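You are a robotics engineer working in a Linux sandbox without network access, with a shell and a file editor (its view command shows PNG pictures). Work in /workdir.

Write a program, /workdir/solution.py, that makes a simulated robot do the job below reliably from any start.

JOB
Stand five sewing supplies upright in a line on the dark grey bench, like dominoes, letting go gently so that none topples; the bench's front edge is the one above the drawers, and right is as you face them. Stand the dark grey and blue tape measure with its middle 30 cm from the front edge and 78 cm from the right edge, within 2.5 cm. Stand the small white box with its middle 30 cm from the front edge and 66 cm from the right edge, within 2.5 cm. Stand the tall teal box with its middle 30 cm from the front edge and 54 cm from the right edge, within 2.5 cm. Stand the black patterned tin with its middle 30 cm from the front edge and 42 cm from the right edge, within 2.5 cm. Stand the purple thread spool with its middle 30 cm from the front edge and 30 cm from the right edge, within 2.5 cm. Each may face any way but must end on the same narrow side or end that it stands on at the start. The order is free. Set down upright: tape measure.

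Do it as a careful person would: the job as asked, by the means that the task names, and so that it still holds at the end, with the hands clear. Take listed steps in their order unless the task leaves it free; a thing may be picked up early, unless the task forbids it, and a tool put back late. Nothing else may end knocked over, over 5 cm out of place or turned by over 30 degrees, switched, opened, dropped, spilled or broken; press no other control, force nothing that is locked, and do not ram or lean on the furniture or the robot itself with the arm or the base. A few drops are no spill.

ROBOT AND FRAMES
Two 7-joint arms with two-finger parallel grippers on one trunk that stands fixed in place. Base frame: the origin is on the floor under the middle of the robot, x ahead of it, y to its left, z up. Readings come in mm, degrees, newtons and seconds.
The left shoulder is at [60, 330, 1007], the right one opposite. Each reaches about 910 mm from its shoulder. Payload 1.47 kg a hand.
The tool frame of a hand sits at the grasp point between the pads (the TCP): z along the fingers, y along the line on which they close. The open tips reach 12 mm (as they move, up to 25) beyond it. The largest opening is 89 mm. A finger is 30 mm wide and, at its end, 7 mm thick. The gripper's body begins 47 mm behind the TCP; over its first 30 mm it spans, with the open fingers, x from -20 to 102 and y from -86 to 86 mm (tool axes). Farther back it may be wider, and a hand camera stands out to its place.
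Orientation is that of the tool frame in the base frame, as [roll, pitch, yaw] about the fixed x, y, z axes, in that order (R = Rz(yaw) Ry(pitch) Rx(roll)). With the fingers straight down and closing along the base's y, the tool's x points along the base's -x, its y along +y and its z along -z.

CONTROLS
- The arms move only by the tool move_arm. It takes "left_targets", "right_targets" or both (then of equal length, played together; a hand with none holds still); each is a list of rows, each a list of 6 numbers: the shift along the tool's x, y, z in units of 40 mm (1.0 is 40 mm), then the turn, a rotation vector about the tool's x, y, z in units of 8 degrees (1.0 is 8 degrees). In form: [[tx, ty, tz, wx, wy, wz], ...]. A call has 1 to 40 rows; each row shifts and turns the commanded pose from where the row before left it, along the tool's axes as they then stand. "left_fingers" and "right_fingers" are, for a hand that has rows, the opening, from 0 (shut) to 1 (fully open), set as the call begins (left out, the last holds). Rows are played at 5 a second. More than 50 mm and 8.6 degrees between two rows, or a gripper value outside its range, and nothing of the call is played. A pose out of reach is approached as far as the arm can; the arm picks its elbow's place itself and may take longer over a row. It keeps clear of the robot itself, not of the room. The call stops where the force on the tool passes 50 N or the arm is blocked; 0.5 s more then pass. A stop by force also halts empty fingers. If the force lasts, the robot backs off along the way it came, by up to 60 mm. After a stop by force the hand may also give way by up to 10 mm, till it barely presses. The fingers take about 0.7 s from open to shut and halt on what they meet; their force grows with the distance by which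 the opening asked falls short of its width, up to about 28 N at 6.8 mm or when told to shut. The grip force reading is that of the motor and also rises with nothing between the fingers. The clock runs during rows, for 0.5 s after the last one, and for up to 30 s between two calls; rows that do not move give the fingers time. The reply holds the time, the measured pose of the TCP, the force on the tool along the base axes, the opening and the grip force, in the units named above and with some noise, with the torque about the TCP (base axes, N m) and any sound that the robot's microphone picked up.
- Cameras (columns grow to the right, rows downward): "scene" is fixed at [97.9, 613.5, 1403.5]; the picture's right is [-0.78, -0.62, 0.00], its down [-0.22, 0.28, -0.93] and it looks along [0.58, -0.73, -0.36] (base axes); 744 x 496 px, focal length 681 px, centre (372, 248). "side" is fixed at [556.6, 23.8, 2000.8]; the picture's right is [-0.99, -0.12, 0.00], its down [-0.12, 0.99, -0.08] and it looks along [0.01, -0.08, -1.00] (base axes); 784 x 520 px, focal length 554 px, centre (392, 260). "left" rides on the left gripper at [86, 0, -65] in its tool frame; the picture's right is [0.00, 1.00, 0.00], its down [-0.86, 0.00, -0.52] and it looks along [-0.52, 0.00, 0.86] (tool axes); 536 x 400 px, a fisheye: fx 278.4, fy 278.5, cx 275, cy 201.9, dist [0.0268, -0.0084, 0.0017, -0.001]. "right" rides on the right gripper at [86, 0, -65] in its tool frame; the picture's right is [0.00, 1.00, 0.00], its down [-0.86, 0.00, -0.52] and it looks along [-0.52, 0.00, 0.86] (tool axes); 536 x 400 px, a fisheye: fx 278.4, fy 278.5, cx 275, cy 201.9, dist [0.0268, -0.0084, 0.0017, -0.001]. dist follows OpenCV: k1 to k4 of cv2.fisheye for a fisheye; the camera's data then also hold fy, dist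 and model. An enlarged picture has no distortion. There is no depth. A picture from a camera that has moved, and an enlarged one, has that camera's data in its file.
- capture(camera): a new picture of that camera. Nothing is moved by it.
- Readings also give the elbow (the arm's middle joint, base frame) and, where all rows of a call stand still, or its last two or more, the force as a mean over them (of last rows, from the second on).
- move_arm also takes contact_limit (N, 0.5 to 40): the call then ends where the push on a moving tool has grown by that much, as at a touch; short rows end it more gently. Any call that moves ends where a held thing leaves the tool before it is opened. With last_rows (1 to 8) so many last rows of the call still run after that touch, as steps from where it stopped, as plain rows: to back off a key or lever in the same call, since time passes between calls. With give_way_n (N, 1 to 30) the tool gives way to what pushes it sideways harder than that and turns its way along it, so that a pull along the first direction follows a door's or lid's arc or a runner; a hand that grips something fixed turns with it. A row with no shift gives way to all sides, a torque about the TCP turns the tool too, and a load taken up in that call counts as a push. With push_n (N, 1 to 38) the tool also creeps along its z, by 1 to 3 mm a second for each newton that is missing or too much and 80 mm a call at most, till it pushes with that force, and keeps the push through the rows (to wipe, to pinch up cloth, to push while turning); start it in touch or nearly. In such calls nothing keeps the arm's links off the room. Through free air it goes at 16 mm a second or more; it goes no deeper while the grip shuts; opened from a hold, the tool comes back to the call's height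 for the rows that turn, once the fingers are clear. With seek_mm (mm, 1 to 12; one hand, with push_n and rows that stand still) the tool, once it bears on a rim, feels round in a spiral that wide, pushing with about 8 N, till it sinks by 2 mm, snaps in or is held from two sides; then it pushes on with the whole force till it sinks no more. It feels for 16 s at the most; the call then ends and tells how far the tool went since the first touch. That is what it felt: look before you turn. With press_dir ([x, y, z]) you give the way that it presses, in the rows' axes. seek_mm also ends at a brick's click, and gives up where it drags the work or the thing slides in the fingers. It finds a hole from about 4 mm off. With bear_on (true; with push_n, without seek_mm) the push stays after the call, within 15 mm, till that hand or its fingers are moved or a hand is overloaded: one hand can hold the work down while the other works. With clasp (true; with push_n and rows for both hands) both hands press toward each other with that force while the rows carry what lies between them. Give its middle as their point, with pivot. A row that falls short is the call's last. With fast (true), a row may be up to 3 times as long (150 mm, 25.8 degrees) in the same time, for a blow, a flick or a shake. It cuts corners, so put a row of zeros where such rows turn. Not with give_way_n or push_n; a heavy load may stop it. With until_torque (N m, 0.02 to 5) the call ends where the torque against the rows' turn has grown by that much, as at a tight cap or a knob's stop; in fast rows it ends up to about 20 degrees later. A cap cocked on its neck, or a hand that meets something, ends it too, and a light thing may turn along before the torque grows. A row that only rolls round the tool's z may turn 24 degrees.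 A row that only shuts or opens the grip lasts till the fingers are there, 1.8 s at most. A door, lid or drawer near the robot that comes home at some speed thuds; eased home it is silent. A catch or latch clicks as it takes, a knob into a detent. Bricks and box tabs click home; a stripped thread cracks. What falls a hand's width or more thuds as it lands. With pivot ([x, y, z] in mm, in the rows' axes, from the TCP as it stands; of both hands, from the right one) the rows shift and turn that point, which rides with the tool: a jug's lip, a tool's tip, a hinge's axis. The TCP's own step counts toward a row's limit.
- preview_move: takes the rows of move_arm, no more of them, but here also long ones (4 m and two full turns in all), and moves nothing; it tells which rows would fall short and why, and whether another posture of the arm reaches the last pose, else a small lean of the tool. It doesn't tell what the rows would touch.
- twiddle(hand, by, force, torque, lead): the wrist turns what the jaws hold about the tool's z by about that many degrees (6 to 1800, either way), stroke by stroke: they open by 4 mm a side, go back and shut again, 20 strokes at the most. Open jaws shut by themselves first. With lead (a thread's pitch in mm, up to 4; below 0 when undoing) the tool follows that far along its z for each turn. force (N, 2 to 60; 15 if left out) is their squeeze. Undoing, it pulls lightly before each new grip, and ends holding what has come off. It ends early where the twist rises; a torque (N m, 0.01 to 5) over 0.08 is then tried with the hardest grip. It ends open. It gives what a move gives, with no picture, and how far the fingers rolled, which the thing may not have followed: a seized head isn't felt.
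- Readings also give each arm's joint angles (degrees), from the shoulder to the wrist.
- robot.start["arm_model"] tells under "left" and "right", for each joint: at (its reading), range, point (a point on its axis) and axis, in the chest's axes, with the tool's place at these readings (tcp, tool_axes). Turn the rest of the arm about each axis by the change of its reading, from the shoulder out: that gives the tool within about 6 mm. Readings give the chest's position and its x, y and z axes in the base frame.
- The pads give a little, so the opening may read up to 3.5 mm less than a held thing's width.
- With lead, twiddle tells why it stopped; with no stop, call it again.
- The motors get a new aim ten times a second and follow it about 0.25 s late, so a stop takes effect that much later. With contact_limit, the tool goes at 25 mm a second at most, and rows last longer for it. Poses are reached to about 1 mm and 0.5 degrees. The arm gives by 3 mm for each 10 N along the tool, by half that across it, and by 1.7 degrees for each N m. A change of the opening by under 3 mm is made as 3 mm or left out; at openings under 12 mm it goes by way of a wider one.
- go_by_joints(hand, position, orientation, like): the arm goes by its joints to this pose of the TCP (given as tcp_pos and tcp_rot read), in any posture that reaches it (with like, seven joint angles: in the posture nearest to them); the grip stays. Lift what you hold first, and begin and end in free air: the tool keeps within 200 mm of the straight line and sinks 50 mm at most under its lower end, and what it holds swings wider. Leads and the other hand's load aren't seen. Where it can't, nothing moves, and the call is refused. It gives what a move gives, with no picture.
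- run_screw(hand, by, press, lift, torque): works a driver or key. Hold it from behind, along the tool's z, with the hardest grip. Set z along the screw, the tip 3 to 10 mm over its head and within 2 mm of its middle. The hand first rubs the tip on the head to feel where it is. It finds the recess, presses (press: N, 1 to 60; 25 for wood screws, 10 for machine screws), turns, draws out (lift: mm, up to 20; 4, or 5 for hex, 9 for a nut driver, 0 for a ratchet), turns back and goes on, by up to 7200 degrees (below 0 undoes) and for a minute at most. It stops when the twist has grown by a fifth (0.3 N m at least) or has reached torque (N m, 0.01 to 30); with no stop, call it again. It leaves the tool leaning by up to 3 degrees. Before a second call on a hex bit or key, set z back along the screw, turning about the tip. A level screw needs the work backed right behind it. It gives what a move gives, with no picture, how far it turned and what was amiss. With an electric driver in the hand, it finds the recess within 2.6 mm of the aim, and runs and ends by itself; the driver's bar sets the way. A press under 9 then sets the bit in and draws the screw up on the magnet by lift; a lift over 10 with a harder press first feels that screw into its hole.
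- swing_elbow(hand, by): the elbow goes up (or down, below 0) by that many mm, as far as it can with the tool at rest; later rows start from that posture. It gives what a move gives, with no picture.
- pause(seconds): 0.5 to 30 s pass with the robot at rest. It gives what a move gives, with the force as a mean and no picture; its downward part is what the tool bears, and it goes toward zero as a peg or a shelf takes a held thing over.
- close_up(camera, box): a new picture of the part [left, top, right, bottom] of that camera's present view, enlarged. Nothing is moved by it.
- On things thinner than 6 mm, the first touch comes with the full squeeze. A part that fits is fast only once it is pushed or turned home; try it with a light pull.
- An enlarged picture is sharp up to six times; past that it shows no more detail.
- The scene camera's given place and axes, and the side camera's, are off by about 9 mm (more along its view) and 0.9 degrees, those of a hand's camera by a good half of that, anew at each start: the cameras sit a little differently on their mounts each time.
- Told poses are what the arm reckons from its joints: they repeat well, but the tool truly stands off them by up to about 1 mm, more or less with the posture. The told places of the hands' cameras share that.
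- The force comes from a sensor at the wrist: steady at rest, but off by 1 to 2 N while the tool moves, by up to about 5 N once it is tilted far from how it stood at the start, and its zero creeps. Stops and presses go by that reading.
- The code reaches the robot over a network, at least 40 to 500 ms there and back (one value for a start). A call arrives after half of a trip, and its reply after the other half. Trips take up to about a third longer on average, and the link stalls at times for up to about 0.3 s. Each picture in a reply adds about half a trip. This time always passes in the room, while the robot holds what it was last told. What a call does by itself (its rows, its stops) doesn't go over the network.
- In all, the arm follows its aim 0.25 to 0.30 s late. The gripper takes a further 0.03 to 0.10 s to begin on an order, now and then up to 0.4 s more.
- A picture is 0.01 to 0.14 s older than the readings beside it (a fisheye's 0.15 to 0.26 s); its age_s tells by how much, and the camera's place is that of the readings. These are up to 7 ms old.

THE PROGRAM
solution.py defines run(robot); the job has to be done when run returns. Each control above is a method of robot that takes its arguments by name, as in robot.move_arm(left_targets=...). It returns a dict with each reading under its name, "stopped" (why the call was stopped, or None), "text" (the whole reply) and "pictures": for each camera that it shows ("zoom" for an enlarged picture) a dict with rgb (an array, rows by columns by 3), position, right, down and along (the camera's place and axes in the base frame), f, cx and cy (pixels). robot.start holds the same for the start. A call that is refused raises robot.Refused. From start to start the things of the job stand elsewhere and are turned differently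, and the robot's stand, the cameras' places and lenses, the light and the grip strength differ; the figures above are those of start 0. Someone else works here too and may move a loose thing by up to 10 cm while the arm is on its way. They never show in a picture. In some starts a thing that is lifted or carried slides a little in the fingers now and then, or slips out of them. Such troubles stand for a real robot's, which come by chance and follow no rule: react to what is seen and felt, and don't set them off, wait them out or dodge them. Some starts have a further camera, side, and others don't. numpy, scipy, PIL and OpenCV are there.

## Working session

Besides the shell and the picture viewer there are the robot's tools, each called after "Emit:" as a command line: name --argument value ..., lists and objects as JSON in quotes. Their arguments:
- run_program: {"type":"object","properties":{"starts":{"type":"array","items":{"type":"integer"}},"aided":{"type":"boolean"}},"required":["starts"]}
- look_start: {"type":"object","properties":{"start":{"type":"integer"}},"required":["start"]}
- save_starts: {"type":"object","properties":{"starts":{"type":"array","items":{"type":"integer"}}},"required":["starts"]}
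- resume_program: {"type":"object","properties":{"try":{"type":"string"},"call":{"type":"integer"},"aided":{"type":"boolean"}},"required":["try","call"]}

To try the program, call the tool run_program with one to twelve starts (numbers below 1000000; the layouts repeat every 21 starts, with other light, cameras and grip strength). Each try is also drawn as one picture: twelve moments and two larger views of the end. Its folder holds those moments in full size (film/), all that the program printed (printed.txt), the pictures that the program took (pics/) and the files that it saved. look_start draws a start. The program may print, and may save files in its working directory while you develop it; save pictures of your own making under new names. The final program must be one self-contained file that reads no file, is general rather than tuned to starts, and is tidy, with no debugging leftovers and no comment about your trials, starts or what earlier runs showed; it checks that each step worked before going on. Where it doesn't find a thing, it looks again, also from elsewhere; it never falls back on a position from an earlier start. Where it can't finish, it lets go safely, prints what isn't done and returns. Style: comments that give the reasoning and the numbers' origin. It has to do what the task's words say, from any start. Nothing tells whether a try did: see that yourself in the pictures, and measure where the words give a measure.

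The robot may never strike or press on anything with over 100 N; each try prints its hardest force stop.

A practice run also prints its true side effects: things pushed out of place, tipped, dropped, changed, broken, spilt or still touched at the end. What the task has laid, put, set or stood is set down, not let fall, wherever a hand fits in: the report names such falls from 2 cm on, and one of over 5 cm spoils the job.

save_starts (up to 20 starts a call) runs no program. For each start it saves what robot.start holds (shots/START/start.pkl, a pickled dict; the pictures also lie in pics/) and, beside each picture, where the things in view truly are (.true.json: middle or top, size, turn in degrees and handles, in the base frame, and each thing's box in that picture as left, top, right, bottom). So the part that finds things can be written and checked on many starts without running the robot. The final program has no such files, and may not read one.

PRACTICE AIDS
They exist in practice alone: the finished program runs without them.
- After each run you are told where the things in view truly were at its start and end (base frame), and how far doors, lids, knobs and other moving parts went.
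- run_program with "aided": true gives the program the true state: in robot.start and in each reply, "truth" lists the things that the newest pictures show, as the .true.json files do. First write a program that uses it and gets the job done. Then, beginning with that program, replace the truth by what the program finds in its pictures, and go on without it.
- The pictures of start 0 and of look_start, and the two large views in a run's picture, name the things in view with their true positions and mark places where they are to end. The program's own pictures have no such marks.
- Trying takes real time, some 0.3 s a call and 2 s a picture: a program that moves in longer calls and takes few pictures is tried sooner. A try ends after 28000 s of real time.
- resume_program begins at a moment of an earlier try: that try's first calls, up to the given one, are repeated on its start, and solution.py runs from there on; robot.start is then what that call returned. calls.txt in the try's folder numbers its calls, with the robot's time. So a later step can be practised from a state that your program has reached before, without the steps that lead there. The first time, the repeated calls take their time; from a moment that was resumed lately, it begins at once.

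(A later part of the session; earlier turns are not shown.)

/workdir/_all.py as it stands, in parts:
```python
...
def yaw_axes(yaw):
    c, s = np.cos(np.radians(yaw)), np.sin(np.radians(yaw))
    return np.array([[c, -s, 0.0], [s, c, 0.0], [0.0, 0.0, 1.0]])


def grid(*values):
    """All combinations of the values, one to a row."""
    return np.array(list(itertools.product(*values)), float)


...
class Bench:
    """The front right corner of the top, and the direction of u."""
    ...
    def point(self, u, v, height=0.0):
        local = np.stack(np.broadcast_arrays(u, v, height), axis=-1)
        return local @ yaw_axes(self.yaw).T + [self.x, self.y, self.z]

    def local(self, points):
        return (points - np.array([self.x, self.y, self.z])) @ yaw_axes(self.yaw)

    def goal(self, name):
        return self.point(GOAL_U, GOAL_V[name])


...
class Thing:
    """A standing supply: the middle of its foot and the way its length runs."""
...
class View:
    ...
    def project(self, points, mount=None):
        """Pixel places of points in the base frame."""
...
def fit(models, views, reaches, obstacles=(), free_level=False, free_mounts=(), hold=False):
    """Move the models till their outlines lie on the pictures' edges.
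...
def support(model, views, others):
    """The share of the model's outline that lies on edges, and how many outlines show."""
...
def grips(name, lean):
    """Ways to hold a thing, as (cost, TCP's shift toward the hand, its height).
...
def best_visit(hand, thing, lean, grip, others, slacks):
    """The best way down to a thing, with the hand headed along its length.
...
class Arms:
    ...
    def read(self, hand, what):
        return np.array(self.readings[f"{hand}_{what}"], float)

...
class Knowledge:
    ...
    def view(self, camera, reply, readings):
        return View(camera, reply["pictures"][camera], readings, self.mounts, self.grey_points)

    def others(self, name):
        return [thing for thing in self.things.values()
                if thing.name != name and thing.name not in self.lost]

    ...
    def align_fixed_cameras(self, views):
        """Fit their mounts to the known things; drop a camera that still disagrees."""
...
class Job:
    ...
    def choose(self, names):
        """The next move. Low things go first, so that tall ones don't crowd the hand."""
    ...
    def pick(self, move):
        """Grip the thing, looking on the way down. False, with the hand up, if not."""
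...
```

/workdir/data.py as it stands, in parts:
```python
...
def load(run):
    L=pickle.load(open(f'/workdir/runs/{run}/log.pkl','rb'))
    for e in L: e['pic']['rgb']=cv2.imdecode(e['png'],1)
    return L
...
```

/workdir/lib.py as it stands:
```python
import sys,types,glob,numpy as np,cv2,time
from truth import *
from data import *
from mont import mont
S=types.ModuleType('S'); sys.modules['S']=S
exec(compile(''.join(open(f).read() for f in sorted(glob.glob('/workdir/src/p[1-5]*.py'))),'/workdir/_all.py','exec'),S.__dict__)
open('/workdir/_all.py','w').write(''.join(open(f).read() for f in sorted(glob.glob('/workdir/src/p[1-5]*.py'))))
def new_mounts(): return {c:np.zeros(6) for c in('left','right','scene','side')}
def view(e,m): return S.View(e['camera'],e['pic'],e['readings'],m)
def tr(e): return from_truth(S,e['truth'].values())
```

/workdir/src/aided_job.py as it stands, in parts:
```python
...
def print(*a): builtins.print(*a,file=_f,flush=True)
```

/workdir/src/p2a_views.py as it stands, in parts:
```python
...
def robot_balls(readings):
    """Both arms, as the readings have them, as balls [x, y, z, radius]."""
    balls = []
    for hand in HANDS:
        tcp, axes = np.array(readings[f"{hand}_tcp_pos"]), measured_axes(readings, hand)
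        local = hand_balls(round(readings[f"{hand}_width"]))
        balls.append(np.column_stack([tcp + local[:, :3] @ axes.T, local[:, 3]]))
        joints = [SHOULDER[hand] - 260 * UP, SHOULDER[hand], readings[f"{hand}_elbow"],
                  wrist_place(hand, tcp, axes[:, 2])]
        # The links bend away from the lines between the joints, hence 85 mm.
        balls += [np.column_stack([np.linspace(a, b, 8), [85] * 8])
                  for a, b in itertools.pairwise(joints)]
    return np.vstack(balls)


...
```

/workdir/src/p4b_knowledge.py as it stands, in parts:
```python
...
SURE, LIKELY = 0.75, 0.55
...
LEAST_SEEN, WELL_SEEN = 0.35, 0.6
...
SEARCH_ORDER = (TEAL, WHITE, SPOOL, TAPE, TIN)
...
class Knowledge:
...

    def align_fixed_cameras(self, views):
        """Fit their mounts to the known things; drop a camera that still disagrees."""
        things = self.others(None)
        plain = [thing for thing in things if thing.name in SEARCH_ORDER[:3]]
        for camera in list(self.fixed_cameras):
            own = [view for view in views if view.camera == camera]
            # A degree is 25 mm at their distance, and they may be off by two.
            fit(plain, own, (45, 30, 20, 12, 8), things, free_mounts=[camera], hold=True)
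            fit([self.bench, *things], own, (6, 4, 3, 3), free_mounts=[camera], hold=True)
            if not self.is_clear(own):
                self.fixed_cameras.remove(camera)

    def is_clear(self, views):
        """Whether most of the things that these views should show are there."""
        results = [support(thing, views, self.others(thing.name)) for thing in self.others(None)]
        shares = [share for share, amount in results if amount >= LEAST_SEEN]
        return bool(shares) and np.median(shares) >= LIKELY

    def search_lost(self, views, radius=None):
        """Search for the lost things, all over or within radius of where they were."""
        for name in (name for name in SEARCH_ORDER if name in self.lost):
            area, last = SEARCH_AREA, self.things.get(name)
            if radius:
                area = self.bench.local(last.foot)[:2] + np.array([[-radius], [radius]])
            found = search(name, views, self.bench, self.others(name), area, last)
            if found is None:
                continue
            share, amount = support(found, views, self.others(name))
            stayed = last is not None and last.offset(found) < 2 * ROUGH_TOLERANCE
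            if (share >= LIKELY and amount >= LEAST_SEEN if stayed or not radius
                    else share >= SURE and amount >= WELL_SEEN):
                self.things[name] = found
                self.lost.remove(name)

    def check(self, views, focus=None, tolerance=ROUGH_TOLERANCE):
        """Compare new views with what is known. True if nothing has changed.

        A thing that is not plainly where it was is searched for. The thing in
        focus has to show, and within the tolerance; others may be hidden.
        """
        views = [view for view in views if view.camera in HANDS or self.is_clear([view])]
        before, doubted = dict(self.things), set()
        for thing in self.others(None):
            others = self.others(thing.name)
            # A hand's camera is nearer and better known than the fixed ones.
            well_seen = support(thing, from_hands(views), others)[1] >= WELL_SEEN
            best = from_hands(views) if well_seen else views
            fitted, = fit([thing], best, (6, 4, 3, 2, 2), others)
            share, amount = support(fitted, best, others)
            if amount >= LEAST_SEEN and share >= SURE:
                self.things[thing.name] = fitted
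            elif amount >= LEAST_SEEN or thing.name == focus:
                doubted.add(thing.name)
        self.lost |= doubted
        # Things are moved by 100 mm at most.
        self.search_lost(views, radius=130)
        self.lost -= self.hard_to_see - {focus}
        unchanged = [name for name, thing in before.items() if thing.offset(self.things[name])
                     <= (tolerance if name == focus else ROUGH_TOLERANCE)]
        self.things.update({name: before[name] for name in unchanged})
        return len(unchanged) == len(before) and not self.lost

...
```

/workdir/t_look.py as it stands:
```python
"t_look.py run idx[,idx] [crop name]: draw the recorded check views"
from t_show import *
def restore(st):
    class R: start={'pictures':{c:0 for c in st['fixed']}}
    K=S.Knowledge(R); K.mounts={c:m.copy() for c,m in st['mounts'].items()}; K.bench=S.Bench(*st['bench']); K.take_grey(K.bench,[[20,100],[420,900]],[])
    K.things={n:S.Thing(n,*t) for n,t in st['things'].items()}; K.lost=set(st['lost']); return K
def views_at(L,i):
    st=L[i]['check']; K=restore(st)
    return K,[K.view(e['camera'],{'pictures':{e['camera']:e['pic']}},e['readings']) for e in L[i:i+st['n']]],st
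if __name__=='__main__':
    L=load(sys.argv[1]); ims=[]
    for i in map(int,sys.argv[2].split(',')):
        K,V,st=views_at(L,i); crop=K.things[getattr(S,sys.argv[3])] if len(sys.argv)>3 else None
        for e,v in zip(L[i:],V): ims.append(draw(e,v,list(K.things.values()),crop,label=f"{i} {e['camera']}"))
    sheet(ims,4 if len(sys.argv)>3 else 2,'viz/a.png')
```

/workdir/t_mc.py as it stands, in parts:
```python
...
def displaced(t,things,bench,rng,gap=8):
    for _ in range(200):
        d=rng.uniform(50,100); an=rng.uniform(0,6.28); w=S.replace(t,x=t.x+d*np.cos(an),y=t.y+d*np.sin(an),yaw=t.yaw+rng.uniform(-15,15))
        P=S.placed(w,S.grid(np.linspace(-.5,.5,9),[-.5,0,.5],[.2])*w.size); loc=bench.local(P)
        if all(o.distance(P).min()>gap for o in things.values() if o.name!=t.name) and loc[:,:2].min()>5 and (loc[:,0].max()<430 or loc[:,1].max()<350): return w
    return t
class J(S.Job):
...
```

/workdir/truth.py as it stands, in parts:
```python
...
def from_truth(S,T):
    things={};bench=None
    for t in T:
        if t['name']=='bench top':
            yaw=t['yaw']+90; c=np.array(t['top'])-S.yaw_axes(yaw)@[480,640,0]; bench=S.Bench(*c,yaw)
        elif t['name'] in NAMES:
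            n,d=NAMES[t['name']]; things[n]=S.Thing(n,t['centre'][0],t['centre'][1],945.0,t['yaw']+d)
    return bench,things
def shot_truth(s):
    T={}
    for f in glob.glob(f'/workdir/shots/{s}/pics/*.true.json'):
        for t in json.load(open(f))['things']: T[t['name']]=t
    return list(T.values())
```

```bash
cd /workdir && cat data.py t_show.py && cat > t_fix.py <<'EOF'
"replay fixed-camera alignment on dev logs; t_fix.py [perturb seeds]"
from t_look import *
import glob,collections
RS=sorted(d.split('/')[-1] for d in glob.glob('runs/01[0-9]_*'))
NP=int(sys.argv[1]) if len(sys.argv)>1 else 0
from scipy.spatial.transform import Rotation as Rot
C=collections.Counter()
for r in RS:
    L=load(r)
    i=next(k for k,e in enumerate(L) if 'check' in e); st=L[i]['check']
    E=[e for e in L[:i] if e['camera'] in('scene','side')]
    ref=None
    for p in range(NP+1):
        K=restore(st); rng=np.random.default_rng([p,int(r.split('start')[1])])
        K.fixed_cameras=sorted({e['camera'] for e in E})
        for c in K.fixed_cameras: K.mounts[c]=np.zeros(6)
        pics={}
        pert={c:rng.normal(0,1,6)*[5,5,9,.55,.55,.55] for c in K.fixed_cameras}
        V=[]
        for e in E:
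            pic=dict(e['pic'])
            if p:
                # told pose := fitted pose + new error
                c=e['camera']; A=np.array([pic['right'],pic['down'],pic['along']]); m=ref[c]
                eye=pic['position']+m[:3]@A; A2=(A.T@cv2.Rodrigues(np.radians(m[3:]))[0]).T
                A3=(A2.T@cv2.Rodrigues(np.radians(pert[c][3:]))[0]).T
                pic['position']=eye+pert[c][:3]@A2; pic['right'],pic['down'],pic['along']=A3
            V.append(K.view(e['camera'],{'pictures':{e['camera']:pic}},e['readings']))
        cams=list(K.fixed_cameras); t0=time.time(); K.align_fixed_cameras(V); dt=time.time()-t0
        pts=K.bench.point(*S.grid([50,200,350],[150,450,800],[0,100]).T)
        if not p: ref={c:K.mounts[c].copy() for c in cams}; refpix={v.camera:v.project(pts) for v in V}
        for c in cams:
            own=[v for v in V if v.camera==c]
            d=np.linalg.norm(own[0].project(pts)-refpix[c],axis=1)*np.linalg.norm(pts-own[0].eye,axis=1)/own[0].picture['f']
            su=' '.join(n[:3]+'%.2f/%.1f'%S.support(t,own,K.others(n)) for n,t in K.things.items())
            kept=c in K.fixed_cameras
            if p: C[c,'kept' if kept else 'dropped','bad' if d.max()>8 else 'good']+=1
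            if (not p and (not NP or not kept)) or (p and (d.max()>8 or not kept)): print(r,p,c,'kept' if kept else 'DROPPED',K.mounts[c].round(1),su,'%.1f'%d.max(),'%.1fs'%dt,flush=True)
print(C)
EOF
python t_fix.py
```

```text
import pickle,cv2,glob,numpy as np
def load(run):
    L=pickle.load(open(f'/workdir/runs/{run}/log.pkl','rb'))
    for e in L: e['pic']['rgb']=cv2.imdecode(e['png'],1)
    return L
RUNS=[p.split('/')[-2] for p in sorted(glob.glob('/workdir/runs/00[7-9]*/log.pkl'))]
from t_sup import *
def draw(e,v,things,crop=None,size=360,label=''):
    im=((e['pic']['rgb'][...,::-1]/255.)**0.6*255).astype(np.uint8)
    if crop is not None:
        P=v.project(S.placed(crop,S.grid([-.5,.5],[-.5,.5],[0,1])*crop.size)); ce=P.mean(0); h=int(np.ptp(P,axis=0).max()/2+12)
        k=size/(2*h); M=np.array([[k,0,size/2-k*ce[0]],[0,k,size/2-k*ce[1]]]); im=cv2.warpAffine(im,M,(size,size),flags=cv2.INTER_CUBIC)
    else: M=np.eye(3)[:2]; im=im.copy()
    for f in things:
        for ed in S.find_edges(f,v,[x for x in things if x is not f],1.5):
            for q,st in zip(v.project(S.placed(f,ed.local)),ed.strength): cv2.circle(im,tuple((M@np.r_[q,1]).round().astype(int)),1,(0,int(255*min(2*st,1)),int(255*(1-min(2*st,1)))),-1)
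    cv2.putText(im,label,(2,12),0,0.45,(0,255,255)); return im
def sheet(ims,cols,out):
    H=max(i.shape[0] for i in ims); W=max(i.shape[1] for i in ims)
    ims=[cv2.copyMakeBorder(i,0,H-i.shape[0],0,W-i.shape[1],0) for i in ims]
    while len(ims)%cols: ims.append(ims[0]*0)
    cv2.imwrite(out,np.vstack([np.hstack(ims[i:i+cols]) for i in range(0,len(ims),cols)]))
010_start105 0 scene kept [  1.2 -10.  -16.4  -1.1   0.2  -0. ] tea1.00/1.2 whi1.00/2.6 thr1.00/4.0 tap0.94/2.6 bla1.00/1.8 0.0 0.2s
010_start105 0 side kept [-1.3 -5.3  2.6  0.7 -0.5 -0.3] tea1.00/0.8 whi1.00/1.5 thr1.00/1.4 tap0.98/1.5 bla0.88/0.7 0.0 0.2s
010_start106 0 scene kept [-2.8  0.7 14.3 -1.4  0.4  0.6] tea1.00/1.0 whi1.00/1.4 thr0.47/3.4 tap0.94/1.6 bla0.93/1.3 0.0 0.2s
010_start106 0 side kept [ 1.6  0.3  8.1 -0.1 -0.3 -0. ] tea1.00/0.9 whi1.00/1.7 thr1.00/1.6 tap0.98/1.7 bla0.94/0.9 0.0 0.2s
010_start107 0 scene kept [ -0.6  -1.  -15.7   0.7  -0.1  -0.1] tea1.00/1.0 whi1.00/1.5 thr1.00/3.8 tap0.95/1.7 bla1.00/1.5 0.0 0.2s
010_start107 0 side kept [-2.5  3.  12.9 -0.2 -0.6 -0.7] tea1.00/0.5 whi1.00/0.9 thr1.00/0.8 tap0.98/0.8 bla0.96/0.5 0.0 0.2s
010_start108 0 scene kept [ 6.8 -3.8 12.  -0.4 -0.6  0.4] tea1.00/1.4 whi0.99/2.8 thr1.00/4.0 tap0.97/2.8 bla0.93/1.8 0.0 0.3s
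010_start108 0 side kept [ 5.4 -0.5  1.5 -0.6  0.5  0.3] tea1.00/1.5 whi0.99/2.4 thr1.00/2.8 tap1.00/2.6 bla0.68/1.5 0.0 0.3s
010_start109 0 scene kept [ -1.8   2.6 -17.9  -0.3   0.3   0.9] tea1.00/2.0 whi1.00/4.0 thr0.73/2.1 tap0.97/4.0 bla0.92/1.9 0.0 0.2s
010_start109 0 side kept [ 0.3 -3.  -2.9 -0.1  0.   0.3] tea1.00/0.7 whi1.00/1.3 thr0.98/1.4 tap0.98/1.3 bla0.78/0.7 0.0 0.2s
010_start110 0 scene kept [  3.   -3.9 -13.7  -0.4   0.6   0.3] tea1.00/1.4 whi1.00/3.3 thr0.99/4.0 tap0.96/3.2 bla1.00/2.0 0.0 0.2s
010_start110 0 side kept [ -0.6  -0.4 -11.2   0.1  -0.1  -0.1] tea0.88/0.8 whi1.00/1.5 thr0.99/1.4 tap0.99/1.4 bla0.80/0.6 0.0 0.2s
010_start111 0 scene kept [  6.9 -10.2   2.7  -0.2   0.1   0. ] tea1.00/1.2 whi1.00/1.5 thr1.00/4.0 tap0.96/1.8 bla0.97/1.7 0.0 0.2s
010_start111 0 side kept [ 6.3 -5.8  7.2  0.3  0.6  0. ] tea1.00/1.6 whi0.99/3.0 thr1.00/2.8 tap0.95/2.9 bla0.80/1.6 0.0 0.2s
010_start112 0 scene kept [ -5.   -2.9 -17.   -0.4  -0.3  -0. ] tea1.00/1.3 whi1.00/2.0 thr1.00/1.9 tap0.98/3.2 bla0.94/0.9 0.0 0.3s
010_start112 0 side kept [ 1.4  0.6  0.2 -0.1 -0.3  0.3] tea1.00/1.2 whi1.00/2.2 thr1.00/2.2 tap1.00/1.6 bla0.80/1.2 0.0 0.3s
010_start113 0 scene kept [ 5.8  5.3 -3.4  0.3 -0.2 -0.3] tea1.00/1.9 whi0.99/2.5 thr0.83/4.0 tap1.00/3.4 bla0.99/2.0 0.0 0.2s
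010_start113 0 side kept [-3.5  3.  -9.4 -0.4 -0.3 -0.5] tea1.00/0.8 whi1.00/1.5 thr0.99/1.3 tap1.00/1.5 bla0.67/0.7 0.0 0.2s
010_start114 0 scene kept [  2.4   4.3 -25.1   0.7  -0.2   0.8] tea1.00/1.9 whi1.00/3.0 thr1.00/4.0 tap0.97/2.7 bla0.88/2.0 0.0 0.2s
010_start114 0 side kept [ 5.4 -2.3 -0.7  0.4 -0.2  0.6] tea1.00/0.8 whi0.99/1.4 thr1.00/1.6 tap0.98/1.5 bla0.65/0.8 0.0 0.2s
010_start115 0 scene kept [ 4.5 -0.7 -3.3  0.2 -0.8  0.2] tea1.00/1.2 whi1.00/1.8 thr1.00/3.0 tap0.97/1.7 bla0.98/1.3 0.0 0.2s
010_start115 0 side kept [-0.8 -0.7 -4.2 -0.1 -0.  -0.3] tea1.00/0.8 whi1.00/1.1 thr1.00/1.5 tap1.00/1.4 bla0.77/0.8 0.0 0.2s
010_start116 0 scene kept [-1.1  5.8 -0.8 -0.8 -0.1  0.6] tea1.00/1.4 whi1.00/3.0 thr0.98/2.3 tap0.94/4.7 bla0.99/1.4 0.0 0.3s
010_start116 0 side kept [ -0.2   1.8 -12.7  -0.6   0.    0.2] tea1.00/1.5 whi0.98/2.8 thr1.00/2.7 tap0.98/2.8 bla0.98/1.5 0.0 0.3s
011_start117 0 scene kept [ 0.9 -7.  -2.7 -0.3  0.2  0.2] tea1.00/1.0 whi1.00/2.0 thr1.00/3.9 tap0.98/2.4 bla1.00/1.5 0.0 0.2s
011_start117 0 side kept [ 1.2 -3.2  1.7 -0.1  0.1  0. ] tea0.88/0.8 whi1.00/1.5 thr1.00/1.3 tap0.96/1.5 bla0.79/0.6 0.0 0.2s
011_start118 0 scene kept [1.6 0.3 1.7 0.1 0.4 0.5] tea1.00/1.4 whi1.00/2.1 thr1.00/2.2 tap0.97/3.8 bla0.78/0.7 0.0 0.3s
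011_start118 0 side kept [  3.1   2.  -22.7  -0.4  -0.1   0.3] tea1.00/1.3 whi1.00/2.5 thr1.00/2.2 tap0.97/2.5 bla0.98/1.2 0.0 0.3s
011_start119 0 scene kept [-7.4 -4.8 -2.   0.7  0.4 -0.1] tea1.00/1.4 whi1.00/2.0 thr1.00/4.0 tap0.96/2.4 bla0.89/1.7 0.0 0.2s
011_start119 0 side kept [ 3.2 -4.2 -2.2  0.1  0.3 -0.9] tea1.00/1.4 whi1.00/2.8 thr0.99/2.4 tap0.95/2.8 bla0.73/1.3 0.0 0.2s
011_start120 0 scene kept [-2.4 -4.2  0.3 -0.3 -0.8 -0.2] tea1.00/1.0 whi1.00/1.0 thr1.00/3.9 tap0.95/2.0 bla0.98/1.5 0.0 0.3s
011_start120 0 side kept [ 3.5 -3.1 -1.1 -0.1 -0.6  0.3] tea1.00/1.2 whi1.00/2.3 thr1.00/2.1 tap0.95/2.2 bla0.97/1.1 0.0 0.3s
011_start121 0 scene kept [-13.1  -3.3  17.9  -0.   -1.4  -1.7] tea0.83/2.0 whi1.00/4.0 thr0.57/3.8 tap0.85/3.0 bla0.67/2.0 0.0 0.2s
011_start121 0 side kept [-2.4 -2.9 -2.5 -0.2 -0.4 -0.1] tea1.00/1.4 whi1.00/2.8 thr1.00/2.5 tap0.95/2.9 bla0.92/1.3 0.0 0.2s
011_start122 0 scene kept [  3.2  -2.  -12.7   0.   -0.6  -0.2] tea1.00/1.0 whi1.00/1.3 thr0.99/1.2 tap0.96/2.1 bla1.00/1.6 0.0 0.2s
011_start122 0 side kept [ 2.1  0.3 -6.3  0.5 -0.6  0. ] tea0.89/0.8 whi1.00/1.6 thr0.93/1.5 tap0.99/1.6 bla0.85/0.6 0.0 0.2s
011_start123 0 scene kept [-4.6  6.9  8.7 -0.1  0.5  1.1] tea0.99/1.3 whi1.00/3.1 thr0.99/2.3 tap0.88/3.3 bla0.98/1.0 0.0 0.2s
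011_start123 0 side kept [ 4.5  1.1 -9.9 -0.2  0.2 -0.1] tea1.00/0.8 whi0.93/1.4 thr1.00/1.4 tap0.97/1.4 bla0.61/0.8 0.0 0.2s
011_start124 0 scene kept [ 2.9  0.9  8.6 -0.1 -0.6  0.7] tea1.00/1.6 whi0.95/3.7 thr0.84/3.6 tap1.00/3.4 bla0.99/2.0 0.0 0.3s
011_start124 0 side kept [ 1.1  0.6 -5.3 -0.1  0.  -0.4] tea1.00/1.5 whi0.99/2.7 thr1.00/2.7 tap1.00/2.6 bla0.81/1.5 0.0 0.3s
011_start125 0 scene kept [-5.1 -0.7 -4.2 -1.  -0.3  0.4] tea1.00/1.0 whi1.00/1.3 thr1.00/3.3 tap0.91/1.6 bla0.69/1.4 0.0 0.2s
011_start125 0 side kept [-1.1  0.7  2.4  0.3 -0.3  0.2] tea1.00/0.8 whi1.00/1.5 thr0.99/1.3 tap0.93/1.5 bla0.81/0.5 0.0 0.2s
011_start133 0 scene kept [ 7.2 -0.8 -0.7 -0.8  0.3  0.4] tea1.00/0.9 whi1.00/2.2 thr1.00/3.2 tap0.97/1.4 bla0.99/1.3 0.0 0.3s
011_start133 0 side kept [ 2.4  2.  -3.2 -0.3 -0.4 -0.1] tea1.00/1.0 whi1.00/1.8 thr0.99/1.9 tap1.00/1.3 bla0.68/1.0 0.0 0.3s
011_start134 0 scene kept [  7.4  -1.9 -19.1  -0.   -0.1  -0.1] tea1.00/1.8 whi1.00/1.8 thr1.00/4.0 tap0.96/3.0 bla0.98/2.0 0.0 0.2s
011_start134 0 side kept [-4.4 -4.4 -5.5  0.4  0.2 -0.2] tea1.00/0.8 whi1.00/1.5 thr1.00/1.3 tap0.98/1.5 bla0.93/0.8 0.0 0.2s
011_start135 0 scene kept [ -0.7   2.9 -10.9   0.   -0.7  -0.4] tea0.95/1.7 whi0.95/3.6 thr0.95/2.9 tap0.95/4.0 bla0.95/1.0 0.0 0.2s
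011_start135 0 side kept [-2.8  2.4 -2.1 -0.  -0.3  0.4] tea1.00/1.3 whi0.99/2.4 thr1.00/2.3 tap0.99/2.3 bla0.93/0.9 0.0 0.2s
Counter()
```

```bash
cd /workdir && python - <<'EOF'
import re
p='src/p2a_views.py'; s=open(p).read()
old=s[s.index("        # The links bend away from the lines between the joints, hence 85 mm."):s.index("    return np.vstack(balls)")]
new='''        # The links, the forearm most, bend away from the lines between the joints.
        balls += [np.column_stack([np.linspace(a, b, 8), radii]) for (a, b), radii in zip(
            itertools.pairwise(joints),
            ([85] * 8, [90, 100, 105, 105, 105, 105, 100, 90], [90, 105, 120, 125, 125, 120, 105, 85]))]
'''
s=s.replace(old,new); open(p,'w').write(s)
p='src/p4b_knowledge.py'; s=open(p).read()
old=s[s.index("    def align_fixed_cameras"):s.index("    def is_clear")]
new='''    def align_fixed_cameras(self, views):
        """Fit their mounts to the known things; drop a camera that still disagrees.

        A degree is 25 mm at their distance, and they may be off by two. That
        may match wrong edges, so the fit sets out from several turns.
        """
        things = self.others(None)
        plain = [thing for thing in things if thing.name in SEARCH_ORDER[:3]]
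        for camera in list(self.fixed_cameras):
            own, results = [view for view in views if view.camera == camera], []
            for turn in np.vstack([np.zeros(3), 1.2 * np.eye(3), -1.2 * np.eye(3)]):
                self.mounts[camera] = np.r_[0, 0, 0, turn]
                fit(plain, own, (30, 20, 12, 8), things, free_mounts=[camera], hold=True)
                fit([self.bench, *things], own, (6, 4, 3, 3), free_mounts=[camera], hold=True)
                results.append((self.shares(own) or [0.0], self.mounts[camera]))
            shares, self.mounts[camera] = max(results, key=lambda result: np.mean(result[0]))
            if np.mean(shares) < SURE + 0.1:
                self.fixed_cameras.remove(camera)

    def shares(self, views):
        """How well the views bear out each thing that they should show."""
        results = [support(thing, views, self.others(thing.name)) for thing in self.others(None)]
        return [share for share, amount in results if amount >= LEAST_SEEN]

'''
s=s.replace(old,new)
old=s[s.index("    def is_clear"):s.index("    def search_lost")]
new='''    def is_clear(self, view):
        """Whether most of the things that the view should show are there."""
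        return np.median(self.shares([view]) or [0.0]) >= LIKELY

'''
s=s.replace(old,new).replace("self.is_clear([view])","self.is_clear(view)")
open(p,'w').write(s)
EOF
python t_fix.py | grep -v side | cut -c1-170; timeout 500 python t_fix.py 6 | cut -c1-170
```

```text
010_start105 0 scene kept [  1.2 -10.  -16.4  -1.1   0.2  -0. ] tea1.00/1.2 whi1.00/2.6 thr1.00/4.0 tap0.94/2.6 bla1.00/1.8 0.0 1.3s
010_start106 0 scene kept [ 4.2  4.6 -2.8 -1.2 -0.2  0.4] tea1.00/1.0 whi1.00/1.4 thr1.00/3.4 tap0.94/1.5 bla0.99/1.3 0.0 1.6s
010_start107 0 scene kept [ -0.6  -1.  -15.7   0.7  -0.1  -0.1] tea1.00/1.0 whi1.00/1.5 thr1.00/3.8 tap0.95/1.7 bla1.00/1.5 0.0 1.3s
010_start108 0 scene kept [ 6.8 -3.8 12.  -0.4 -0.6  0.4] tea1.00/1.4 whi0.99/2.8 thr1.00/4.0 tap0.97/2.8 bla0.93/1.8 0.0 1.8s
010_start109 0 scene kept [ -1.8   2.6 -17.9  -0.3   0.3   0.9] tea1.00/2.0 whi1.00/4.0 thr0.73/2.1 tap0.97/4.0 bla0.92/1.9 0.0 1.4s
010_start110 0 scene kept [  3.   -3.9 -13.7  -0.4   0.6   0.3] tea1.00/1.4 whi1.00/3.3 thr0.99/4.0 tap0.96/3.2 bla1.00/2.0 0.0 1.3s
010_start111 0 scene kept [  7.  -10.2   2.7  -0.2   0.1   0. ] tea1.00/1.2 whi1.00/1.5 thr1.00/4.0 tap0.96/1.8 bla0.97/1.7 0.0 1.7s
010_start112 0 scene kept [ -5.   -2.9 -17.   -0.4  -0.3  -0. ] tea1.00/1.3 whi1.00/2.0 thr1.00/1.9 tap0.98/3.2 bla0.94/0.9 0.0 1.7s
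010_start113 0 scene kept [ 5.8  5.3 -3.4  0.3 -0.2 -0.3] tea1.00/1.9 whi0.99/2.5 thr0.83/4.0 tap1.00/3.4 bla0.99/2.0 0.0 1.4s
010_start114 0 scene kept [  2.4   4.3 -25.1   0.7  -0.2   0.8] tea1.00/1.9 whi1.00/3.0 thr1.00/4.0 tap0.97/2.7 bla0.88/2.0 0.0 1.4s
010_start115 0 scene kept [ 4.5 -0.7 -3.3  0.2 -0.8  0.2] tea1.00/1.2 whi1.00/1.8 thr1.00/3.0 tap0.97/1.7 bla0.98/1.3 0.0 1.3s
010_start116 0 scene kept [-1.1  5.8 -0.8 -0.8 -0.1  0.6] tea1.00/1.4 whi1.00/3.0 thr0.98/2.3 tap0.94/4.7 bla0.99/1.4 0.0 1.9s
011_start117 0 scene kept [ 0.9 -7.  -2.7 -0.3  0.2  0.2] tea1.00/1.0 whi1.00/2.0 thr1.00/3.9 tap0.98/2.4 bla1.00/1.5 0.0 1.4s
011_start118 0 scene kept [0.5 6.  1.8 0.5 0.4 0.4] tea1.00/1.4 whi1.00/2.1 thr0.97/2.2 tap0.96/3.8 bla0.86/0.7 0.0 1.7s
011_start119 0 scene kept [-7.4 -4.8 -2.   0.7  0.4 -0.1] tea1.00/1.4 whi1.00/2.0 thr1.00/4.0 tap0.96/2.4 bla0.89/1.7 0.0 1.7s
011_start120 0 scene kept [-2.4 -4.2  0.2 -0.3 -0.8 -0.2] tea1.00/1.0 whi1.00/1.0 thr1.00/3.9 tap0.95/2.0 bla0.98/1.5 0.0 1.8s
011_start121 0 scene kept [-12.5  -3.5  14.6   0.3  -1.3  -0.4] tea1.00/2.0 whi1.00/4.0 thr0.88/3.7 tap0.89/2.9 bla1.00/2.0 0.0 1.8s
011_start122 0 scene kept [  3.2  -2.1 -12.7   0.   -0.6  -0.2] tea1.00/1.0 whi1.00/1.3 thr0.99/1.2 tap0.96/2.1 bla1.00/1.6 0.0 1.4s
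011_start123 0 scene kept [-4.6  6.9  8.7 -0.1  0.5  1.1] tea0.99/1.3 whi1.00/3.1 thr0.99/2.3 tap0.88/3.3 bla0.98/1.0 0.0 1.4s
011_start124 0 scene kept [ 3.3  0.8  8.3 -0.1 -0.7  0.7] tea1.00/1.6 whi0.95/3.7 thr0.85/3.6 tap1.00/3.4 bla0.99/2.0 0.0 1.8s
011_start125 0 scene kept [-5.  -0.6 -4.1 -1.  -0.3  0.4] tea1.00/1.0 whi1.00/1.3 thr1.00/3.3 tap0.91/1.6 bla0.69/1.4 0.0 1.3s
011_start133 0 scene kept [ 7.2 -0.8 -0.7 -0.8  0.3  0.4] tea1.00/0.9 whi1.00/2.2 thr1.00/3.2 tap0.97/1.4 bla0.99/1.3 0.0 1.8s
011_start134 0 scene kept [  7.4  -1.9 -19.1  -0.   -0.1  -0.1] tea1.00/1.8 whi1.00/1.8 thr1.00/4.0 tap0.96/3.0 bla0.98/2.0 0.0 1.4s
011_start135 0 scene kept [ -0.7   2.9 -10.9   0.   -0.7  -0.4] tea0.95/1.7 whi0.95/3.6 thr0.95/2.9 tap0.95/4.0 bla0.95/1.0 0.0 1.7s
Counter()
011_start121 1 scene DROPPED [-5.4 -3.9 -5.5  0.4 -1.  -0.8] tea0.99/2.0 whi1.00/4.0 thr0.54/3.8 tap0.87/3.0 bla0.80/2.0 10.8 1.7s
Counter({('side', 'kept', 'good'): 144, ('scene', 'kept', 'good'): 143, ('scene', 'dropped', 'bad'): 1})
```

```bash
cd /workdir; cat truth.py; (timeout 560 python t_mc.py any 1 63 > o1.txt &  timeout 560 python t_mc.py any 2 63 > o2.txt; wait); cut -c1-330 o1.txt o2.txt
```

```text
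import json,glob,numpy as np
NAMES={'tape measure':('tape measure',0),'chalk box':('white box',90),'pin box':('teal box',90),'button tin':('black tin',0),'thread spool':('thread spool',0)}
def from_truth(S,T):
    things={};bench=None
    for t in T:
        if t['name']=='bench top':
            yaw=t['yaw']+90; c=np.array(t['top'])-S.yaw_axes(yaw)@[480,640,0]; bench=S.Bench(*c,yaw)
        elif t['name'] in NAMES:
            n,d=NAMES[t['name']]; things[n]=S.Thing(n,t['centre'][0],t['centre'][1],945.0,t['yaw']+d)
    return bench,things
def shot_truth(s):
    T={}
    for f in glob.glob(f'/workdir/shots/{s}/pics/*.true.json'):
        for t in json.load(open(f))['things']: T[t['name']]=t
    return list(T.values())
13 13 stuck thre/r l30 a7>0 c36 v2 h14 | MOVED white box [256. 747.] | teal/l l45 a-0>0 c43 v0 h14 | blac/r l45 a90>10 c53 v0 h14 | STUCK ['tape measure', 'white box'] 3.2
44 2 stuck tape/l l30 a-0>0 c18 v0 h14 | whit/l l35 a-90>-0 c23 v0 h14 | thre/r l30 a4>0 c24 v0 h14 | MOVED black tin [196. 349.] | teal/r l50 a0>-0 c47 v0 h14 | STUCK ['black tin'] 1.6
Counter({'ok': 61, 'stuck': 2})
1 1 stuck tape/l l30 a0>-0 c15 v0 h14 | thre/r l30 a6>0 c25 v0 h14 | MOVED white box [217. 743.] | blac/r l40 a90>-0 c45 v0 h14 | teal/l l50 a0>0 c46 v0 h14 | STUCK ['white box'] 1.6
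55 13 stuck thre/r l30 a7>0 c36 v2 h14 | MOVED white box [254. 618.] | tape/l l30 a0>0 c15 v0 h14 | blac/r l50 a90>0 c50 v0 h14 | teal/r l55 a-0>10 c109 v1 h14 | STUCK ['white box'] 2.4
Counter({'ok': 61, 'stuck': 2})
```

```bash
cd /workdir && cat > t_stuck.py <<'EOF'
from t_mc import *
cases=[(1,13),(1,44),(2,1),(2,55)]
for seed,trial in cases:
    rng=np.random.default_rng([seed,trial]); s=trial%21
    bench,things=from_truth(S,shot_truth(s)); bench=S.Bench(*bench.point(6,0),bench.yaw)
    victim=rng.choice([n for n in things if n!=S.SPOOL]); moved=None; j=J(bench,things)
    print('case',seed,trial,bench)
    for k in range(12):
        todo=[n for n in things if np.linalg.norm(things[n].foot-bench.goal(n))>10]
        if not todo: print('ok'); break
        if moved and victim in todo:
            t=things[victim]; others=[o for o in things.values() if o.name!=victim]
            for oth,lab in((others,'with'),([],'free')):
              for skew in (0,10,20,30):
                r=[(h[0],l,tn) for h in S.HANDS for l in range(0,56,5) for g in S.grips(victim,l) for tn in(skew,-skew,180+skew,180-skew) if S.best_visit(h,S.replace(t,yaw=t.yaw+tn),l,g,oth,(12,8,5))]
                print('   ',lab,skew,len(r),sorted(set(r))[:6])
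        try: m=j.choose(todo)
        except S.Trouble: print('STUCK'); break
        if m.name==victim and not moved:
            moved=things[victim]=displaced(things[victim],things,bench,rng); print('moved',moved,bench.local(moved.foot).round()); continue
        print(m.name,m.hand)
        th=things[m.name]; turn=m.place.pose[3]-m.pick.pose[3]; foot=m.place.pose[:3]+S.yaw_axes(turn)@(th.foot-m.pick.pose[:3])
        things[m.name]=S.Thing(m.name,*foot,th.yaw+turn)
EOF
python t_stuck.py | sed 's/np.float64//g' | cut -c1-200
```

```text
Traceback (most recent call last):
  File "/workdir/t_stuck.py", line 1, in <module>
    from t_mc import *
  File "/workdir/t_mc.py", line 4, in <module>
    which,seed,N=sys.argv[1],int(sys.argv[2]),int(sys.argv[3]); C=collections.Counter()
                 ~~~~~~~~^^^
IndexError: list index out of range
```

```bash
cd /workdir && python t_stuck.py any 1 1 | sed 's/np.float64//g' | cut -c1-200
```

```text
case 1 13 Bench(x=(536.0), y=(-450.0), z=(945.0), yaw=0.0)
thread spool right
moved Thing(name='white box', x=(791.5350245744324), y=(297.4439810631124), z=945.0, yaw=76.22899137069248) [256. 747.   0.]
    with 0 0 []
    with 10 0 []
    with 20 1 [('l', 45, -20)]
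    with 30 0 []
    free 0 0 []
    free 10 6 [('l', 45, -10), ('l', 50, -10), ('l', 55, -10)]
    free 20 11 [('l', 30, -20), ('l', 35, -20), ('l', 40, -20), ('l', 45, -20), ('l', 50, -20), ('l', 55, -20)]
    free 30 15 [('l', 25, -30), ('l', 30, -30), ('l', 35, -30), ('l', 40, -30), ('l', 45, -30), ('l', 50, -30)]
teal box left
    with 0 0 []
    with 10 6 [('l', 45, -10), ('l', 50, -10), ('l', 55, -10)]
    with 20 6 [('l', 45, -20), ('l', 50, -20), ('l', 55, -20)]
    with 30 0 []
    free 0 0 []
    free 10 6 [('l', 45, -10), ('l', 50, -10), ('l', 55, -10)]
    free 20 11 [('l', 30, -20), ('l', 35, -20), ('l', 40, -20), ('l', 45, -20), ('l', 50, -20), ('l', 55, -20)]
    free 30 15 [('l', 25, -30), ('l', 30, -30), ('l', 35, -30), ('l', 40, -30), ('l', 45, -30), ('l', 50, -30)]
black tin right
    with 0 0 []
    with 10 6 [('l', 45, -10), ('l', 50, -10), ('l', 55, -10)]
    with 20 6 [('l', 45, -20), ('l', 50, -20), ('l', 55, -20)]
    with 30 0 []
    free 0 0 []
    free 10 6 [('l', 45, -10), ('l', 50, -10), ('l', 55, -10)]
    free 20 11 [('l', 30, -20), ('l', 35, -20), ('l', 40, -20), ('l', 45, -20), ('l', 50, -20), ('l', 55, -20)]
    free 30 15 [('l', 25, -30), ('l', 30, -30), ('l', 35, -30), ('l', 40, -30), ('l', 45, -30), ('l', 50, -30)]
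STUCK
case 1 44 Bench(x=(536.0), y=(-550.0), z=(945.0), yaw=0.0)
tape measure left
white box left
thread spool right
moved Thing(name='black tin', x=(731.6298406695784), y=(-200.74791269878565), z=945.0, yaw=-77.27166627419595) [196. 349.   0.]
    with 0 0 []
    with 10 1 [('r', 55, 10)]
    with 20 15 [('l', 55, 20), ('r', 30, 20), ('r', 35, 20), ('r', 35, 160), ('r', 40, 20), ('r', 40, 160)]
    with 30 24 [('l', 50, 30), ('l', 55, 30), ('r', 20, 30), ('r', 25, 30), ('r', 25, 150), ('r', 30, 30)]
    free 0 0 []
    free 10 1 [('r', 55, 10)]
    free 20 15 [('l', 55, 20), ('r', 30, 20), ('r', 35, 20), ('r', 35, 160), ('r', 40, 20), ('r', 40, 160)]
    free 30 24 [('l', 50, 30), ('l', 55, 30), ('r', 20, 30), ('r', 25, 30), ('r', 25, 150), ('r', 30, 30)]
teal box right
    with 0 0 []
    with 10 1 [('r', 55, 10)]
    with 20 15 [('l', 55, 20), ('r', 30, 20), ('r', 35, 20), ('r', 35, 160), ('r', 40, 20), ('r', 40, 160)]
    with 30 24 [('l', 50, 30), ('l', 55, 30), ('r', 20, 30), ('r', 25, 30), ('r', 25, 150), ('r', 30, 30)]
    free 0 0 []
    free 10 1 [('r', 55, 10)]
    free 20 15 [('l', 55, 20), ('r', 30, 20), ('r', 35, 20), ('r', 35, 160), ('r', 40, 20), ('r', 40, 160)]
    free 30 24 [('l', 50, 30), ('l', 55, 30), ('r', 20, 30), ('r', 25, 30), ('r', 25, 150), ('r', 30, 30)]
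STUCK
case 2 1 Bench(x=(536.0), y=(-500.0), z=(945.0), yaw=0.0)
tape measure left
thread spool right
moved Thing(name='white box', x=(752.6460543872857), y=(243.1330911269564), z=945.0, yaw=103.97389146525872) [217. 743.   0.]
    with 0 0 []
    with 10 6 [('l', 45, 190), ('l', 50, 190), ('l', 55, 190)]
    with 20 13 [('l', 15, 200), ('l', 20, 200), ('l', 25, 200), ('l', 30, 200), ('l', 35, 200), ('l', 40, 200)]
    with 30 19 [('l', 10, 210), ('l', 15, 210), ('l', 20, 210), ('l', 25, 210), ('l', 30, 210), ('l', 35, 210)]
    free 0 26 [('l', 25, 180), ('l', 30, 180), ('l', 35, 180), ('l', 40, 180), ('l', 45, 180), ('l', 50, 180)]
    free 10 21 [('l', 15, 190), ('l', 20, 190), ('l', 25, 190), ('l', 30, 190), ('l', 35, 190), ('l', 40, 190)]
    free 20 17 [('l', 15, 200), ('l', 20, 200), ('l', 25, 200), ('l', 30, 200), ('l', 35, 200), ('l', 40, 200)]
    free 30 19 [('l', 10, 210), ('l', 15, 210), ('l', 20, 210), ('l', 25, 210), ('l', 30, 210), ('l', 35, 210)]
black tin right
    with 0 0 []
    with 10 6 [('l', 45, 190), ('l', 50, 190), ('l', 55, 190)]
    with 20 13 [('l', 15, 200), ('l', 20, 200), ('l', 25, 200), ('l', 30, 200), ('l', 35, 200), ('l', 40, 200)]
    with 30 19 [('l', 10, 210), ('l', 15, 210), ('l', 20, 210), ('l', 25, 210), ('l', 30, 210), ('l', 35, 210)]
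    free 0 26 [('l', 25, 180), ('l', 30, 180), ('l', 35, 180), ('l', 40, 180), ('l', 45, 180), ('l', 50, 180)]
    free 10 21 [('l', 15, 190), ('l', 20, 190), ('l', 25, 190), ('l', 30, 190), ('l', 35, 190), ('l', 40, 190)]
    free 20 17 [('l', 15, 200), ('l', 20, 200), ('l', 25, 200), ('l', 30, 200), ('l', 35, 200), ('l', 40, 200)]
    free 30 19 [('l', 10, 210), ('l', 15, 210), ('l', 20, 210), ('l', 25, 210), ('l', 30, 210), ('l', 35, 210)]
teal box left
    with 0 0 []
    with 10 6 [('l', 45, 190), ('l', 50, 190), ('l', 55, 190)]
    with 20 13 [('l', 15, 200), ('l', 20, 200), ('l', 25, 200), ('l', 30, 200), ('l', 35, 200), ('l', 40, 200)]
    with 30 19 [('l', 10, 210), ('l', 15, 210), ('l', 20, 210), ('l', 25, 210), ('l', 30, 210), ('l', 35, 210)]
    free 0 26 [('l', 25, 180), ('l', 30, 180), ('l', 35, 180), ('l', 40, 180), ('l', 45, 180), ('l', 50, 180)]
    free 10 21 [('l', 15, 190), ('l', 20, 190), ('l', 25, 190), ('l', 30, 190), ('l', 35, 190), ('l', 40, 190)]
    free 20 17 [('l', 15, 200), ('l', 20, 200), ('l', 25, 200), ('l', 30, 200), ('l', 35, 200), ('l', 40, 200)]
    free 30 19 [('l', 10, 210), ('l', 15, 210), ('l', 20, 210), ('l', 25, 210), ('l', 30, 210), ('l', 35, 210)]
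STUCK
case 2 55 Bench(x=(536.0), y=(-450.0), z=(945.0), yaw=0.0)
thread spool right
moved Thing(name='white box', x=(790.2839518238496), y=(168.39320395524697), z=945.0, yaw=88.0065784080264) [254. 618.   0.]
    with 0 0 []
    with 10 0 []
    with 20 9 [('l', 35, 200), ('l', 40, 200), ('l', 45, 200), ('l', 50, 200), ('l', 55, 200)]
    with 30 9 [('l', 35, 210), ('l', 40, 210), ('l', 45, 210), ('l', 50, 210), ('l', 55, 210)]
    free 0 0 []
    free 10 0 []
    free 20 9 [('l', 35, 200), ('l', 40, 200), ('l', 45, 200), ('l', 50, 200), ('l', 55, 200)]
    free 30 13 [('l', 25, 210), ('l', 30, 210), ('l', 35, 210), ('l', 40, 210), ('l', 45, 210), ('l', 50, 210)]
tape measure left
    with 0 0 []
    with 10 0 []
    with 20 9 [('l', 35, 200), ('l', 40, 200), ('l', 45, 200), ('l', 50, 200), ('l', 55, 200)]
    with 30 9 [('l', 35, 210), ('l', 40, 210), ('l', 45, 210), ('l', 50, 210), ('l', 55, 210)]
    free 0 0 []
    free 10 0 []
    free 20 9 [('l', 35, 200), ('l', 40, 200), ('l', 45, 200), ('l', 50, 200), ('l', 55, 200)]
    free 30 13 [('l', 25, 210), ('l', 30, 210), ('l', 35, 210), ('l', 40, 210), ('l', 45, 210), ('l', 50, 210)]
black tin right
    with 0 0 []
    with 10 0 []
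    with 20 9 [('l', 35, 200), ('l', 40, 200), ('l', 45, 200), ('l', 50, 200), ('l', 55, 200)]
    with 30 9 [('l', 35, 210), ('l', 40, 210), ('l', 45, 210), ('l', 50, 210), ('l', 55, 210)]
    free 0 0 []
    free 10 0 []
    free 20 9 [('l', 35, 200), ('l', 40, 200), ('l', 45, 200), ('l', 50, 200), ('l', 55, 200)]
    free 30 13 [('l', 25, 210), ('l', 30, 210), ('l', 35, 210), ('l', 40, 210), ('l', 45, 210), ('l', 50, 210)]
teal box right
    with 0 0 []
    with 10 0 []
    with 20 9 [('l', 35, 200), ('l', 40, 200), ('l', 45, 200), ('l', 50, 200), ('l', 55, 200)]
    with 30 11 [('l', 30, 210), ('l', 35, 210), ('l', 40, 210), ('l', 45, 210), ('l', 50, 210), ('l', 55, 210)]
    free 0 0 []
    free 10 0 []
    free 20 9 [('l', 35, 200), ('l', 40, 200), ('l', 45, 200), ('l', 50, 200), ('l', 55, 200)]
    free 30 13 [('l', 25, 210), ('l', 30, 210), ('l', 35, 210), ('l', 40, 210), ('l', 45, 210), ('l', 50, 210)]
STUCK
```

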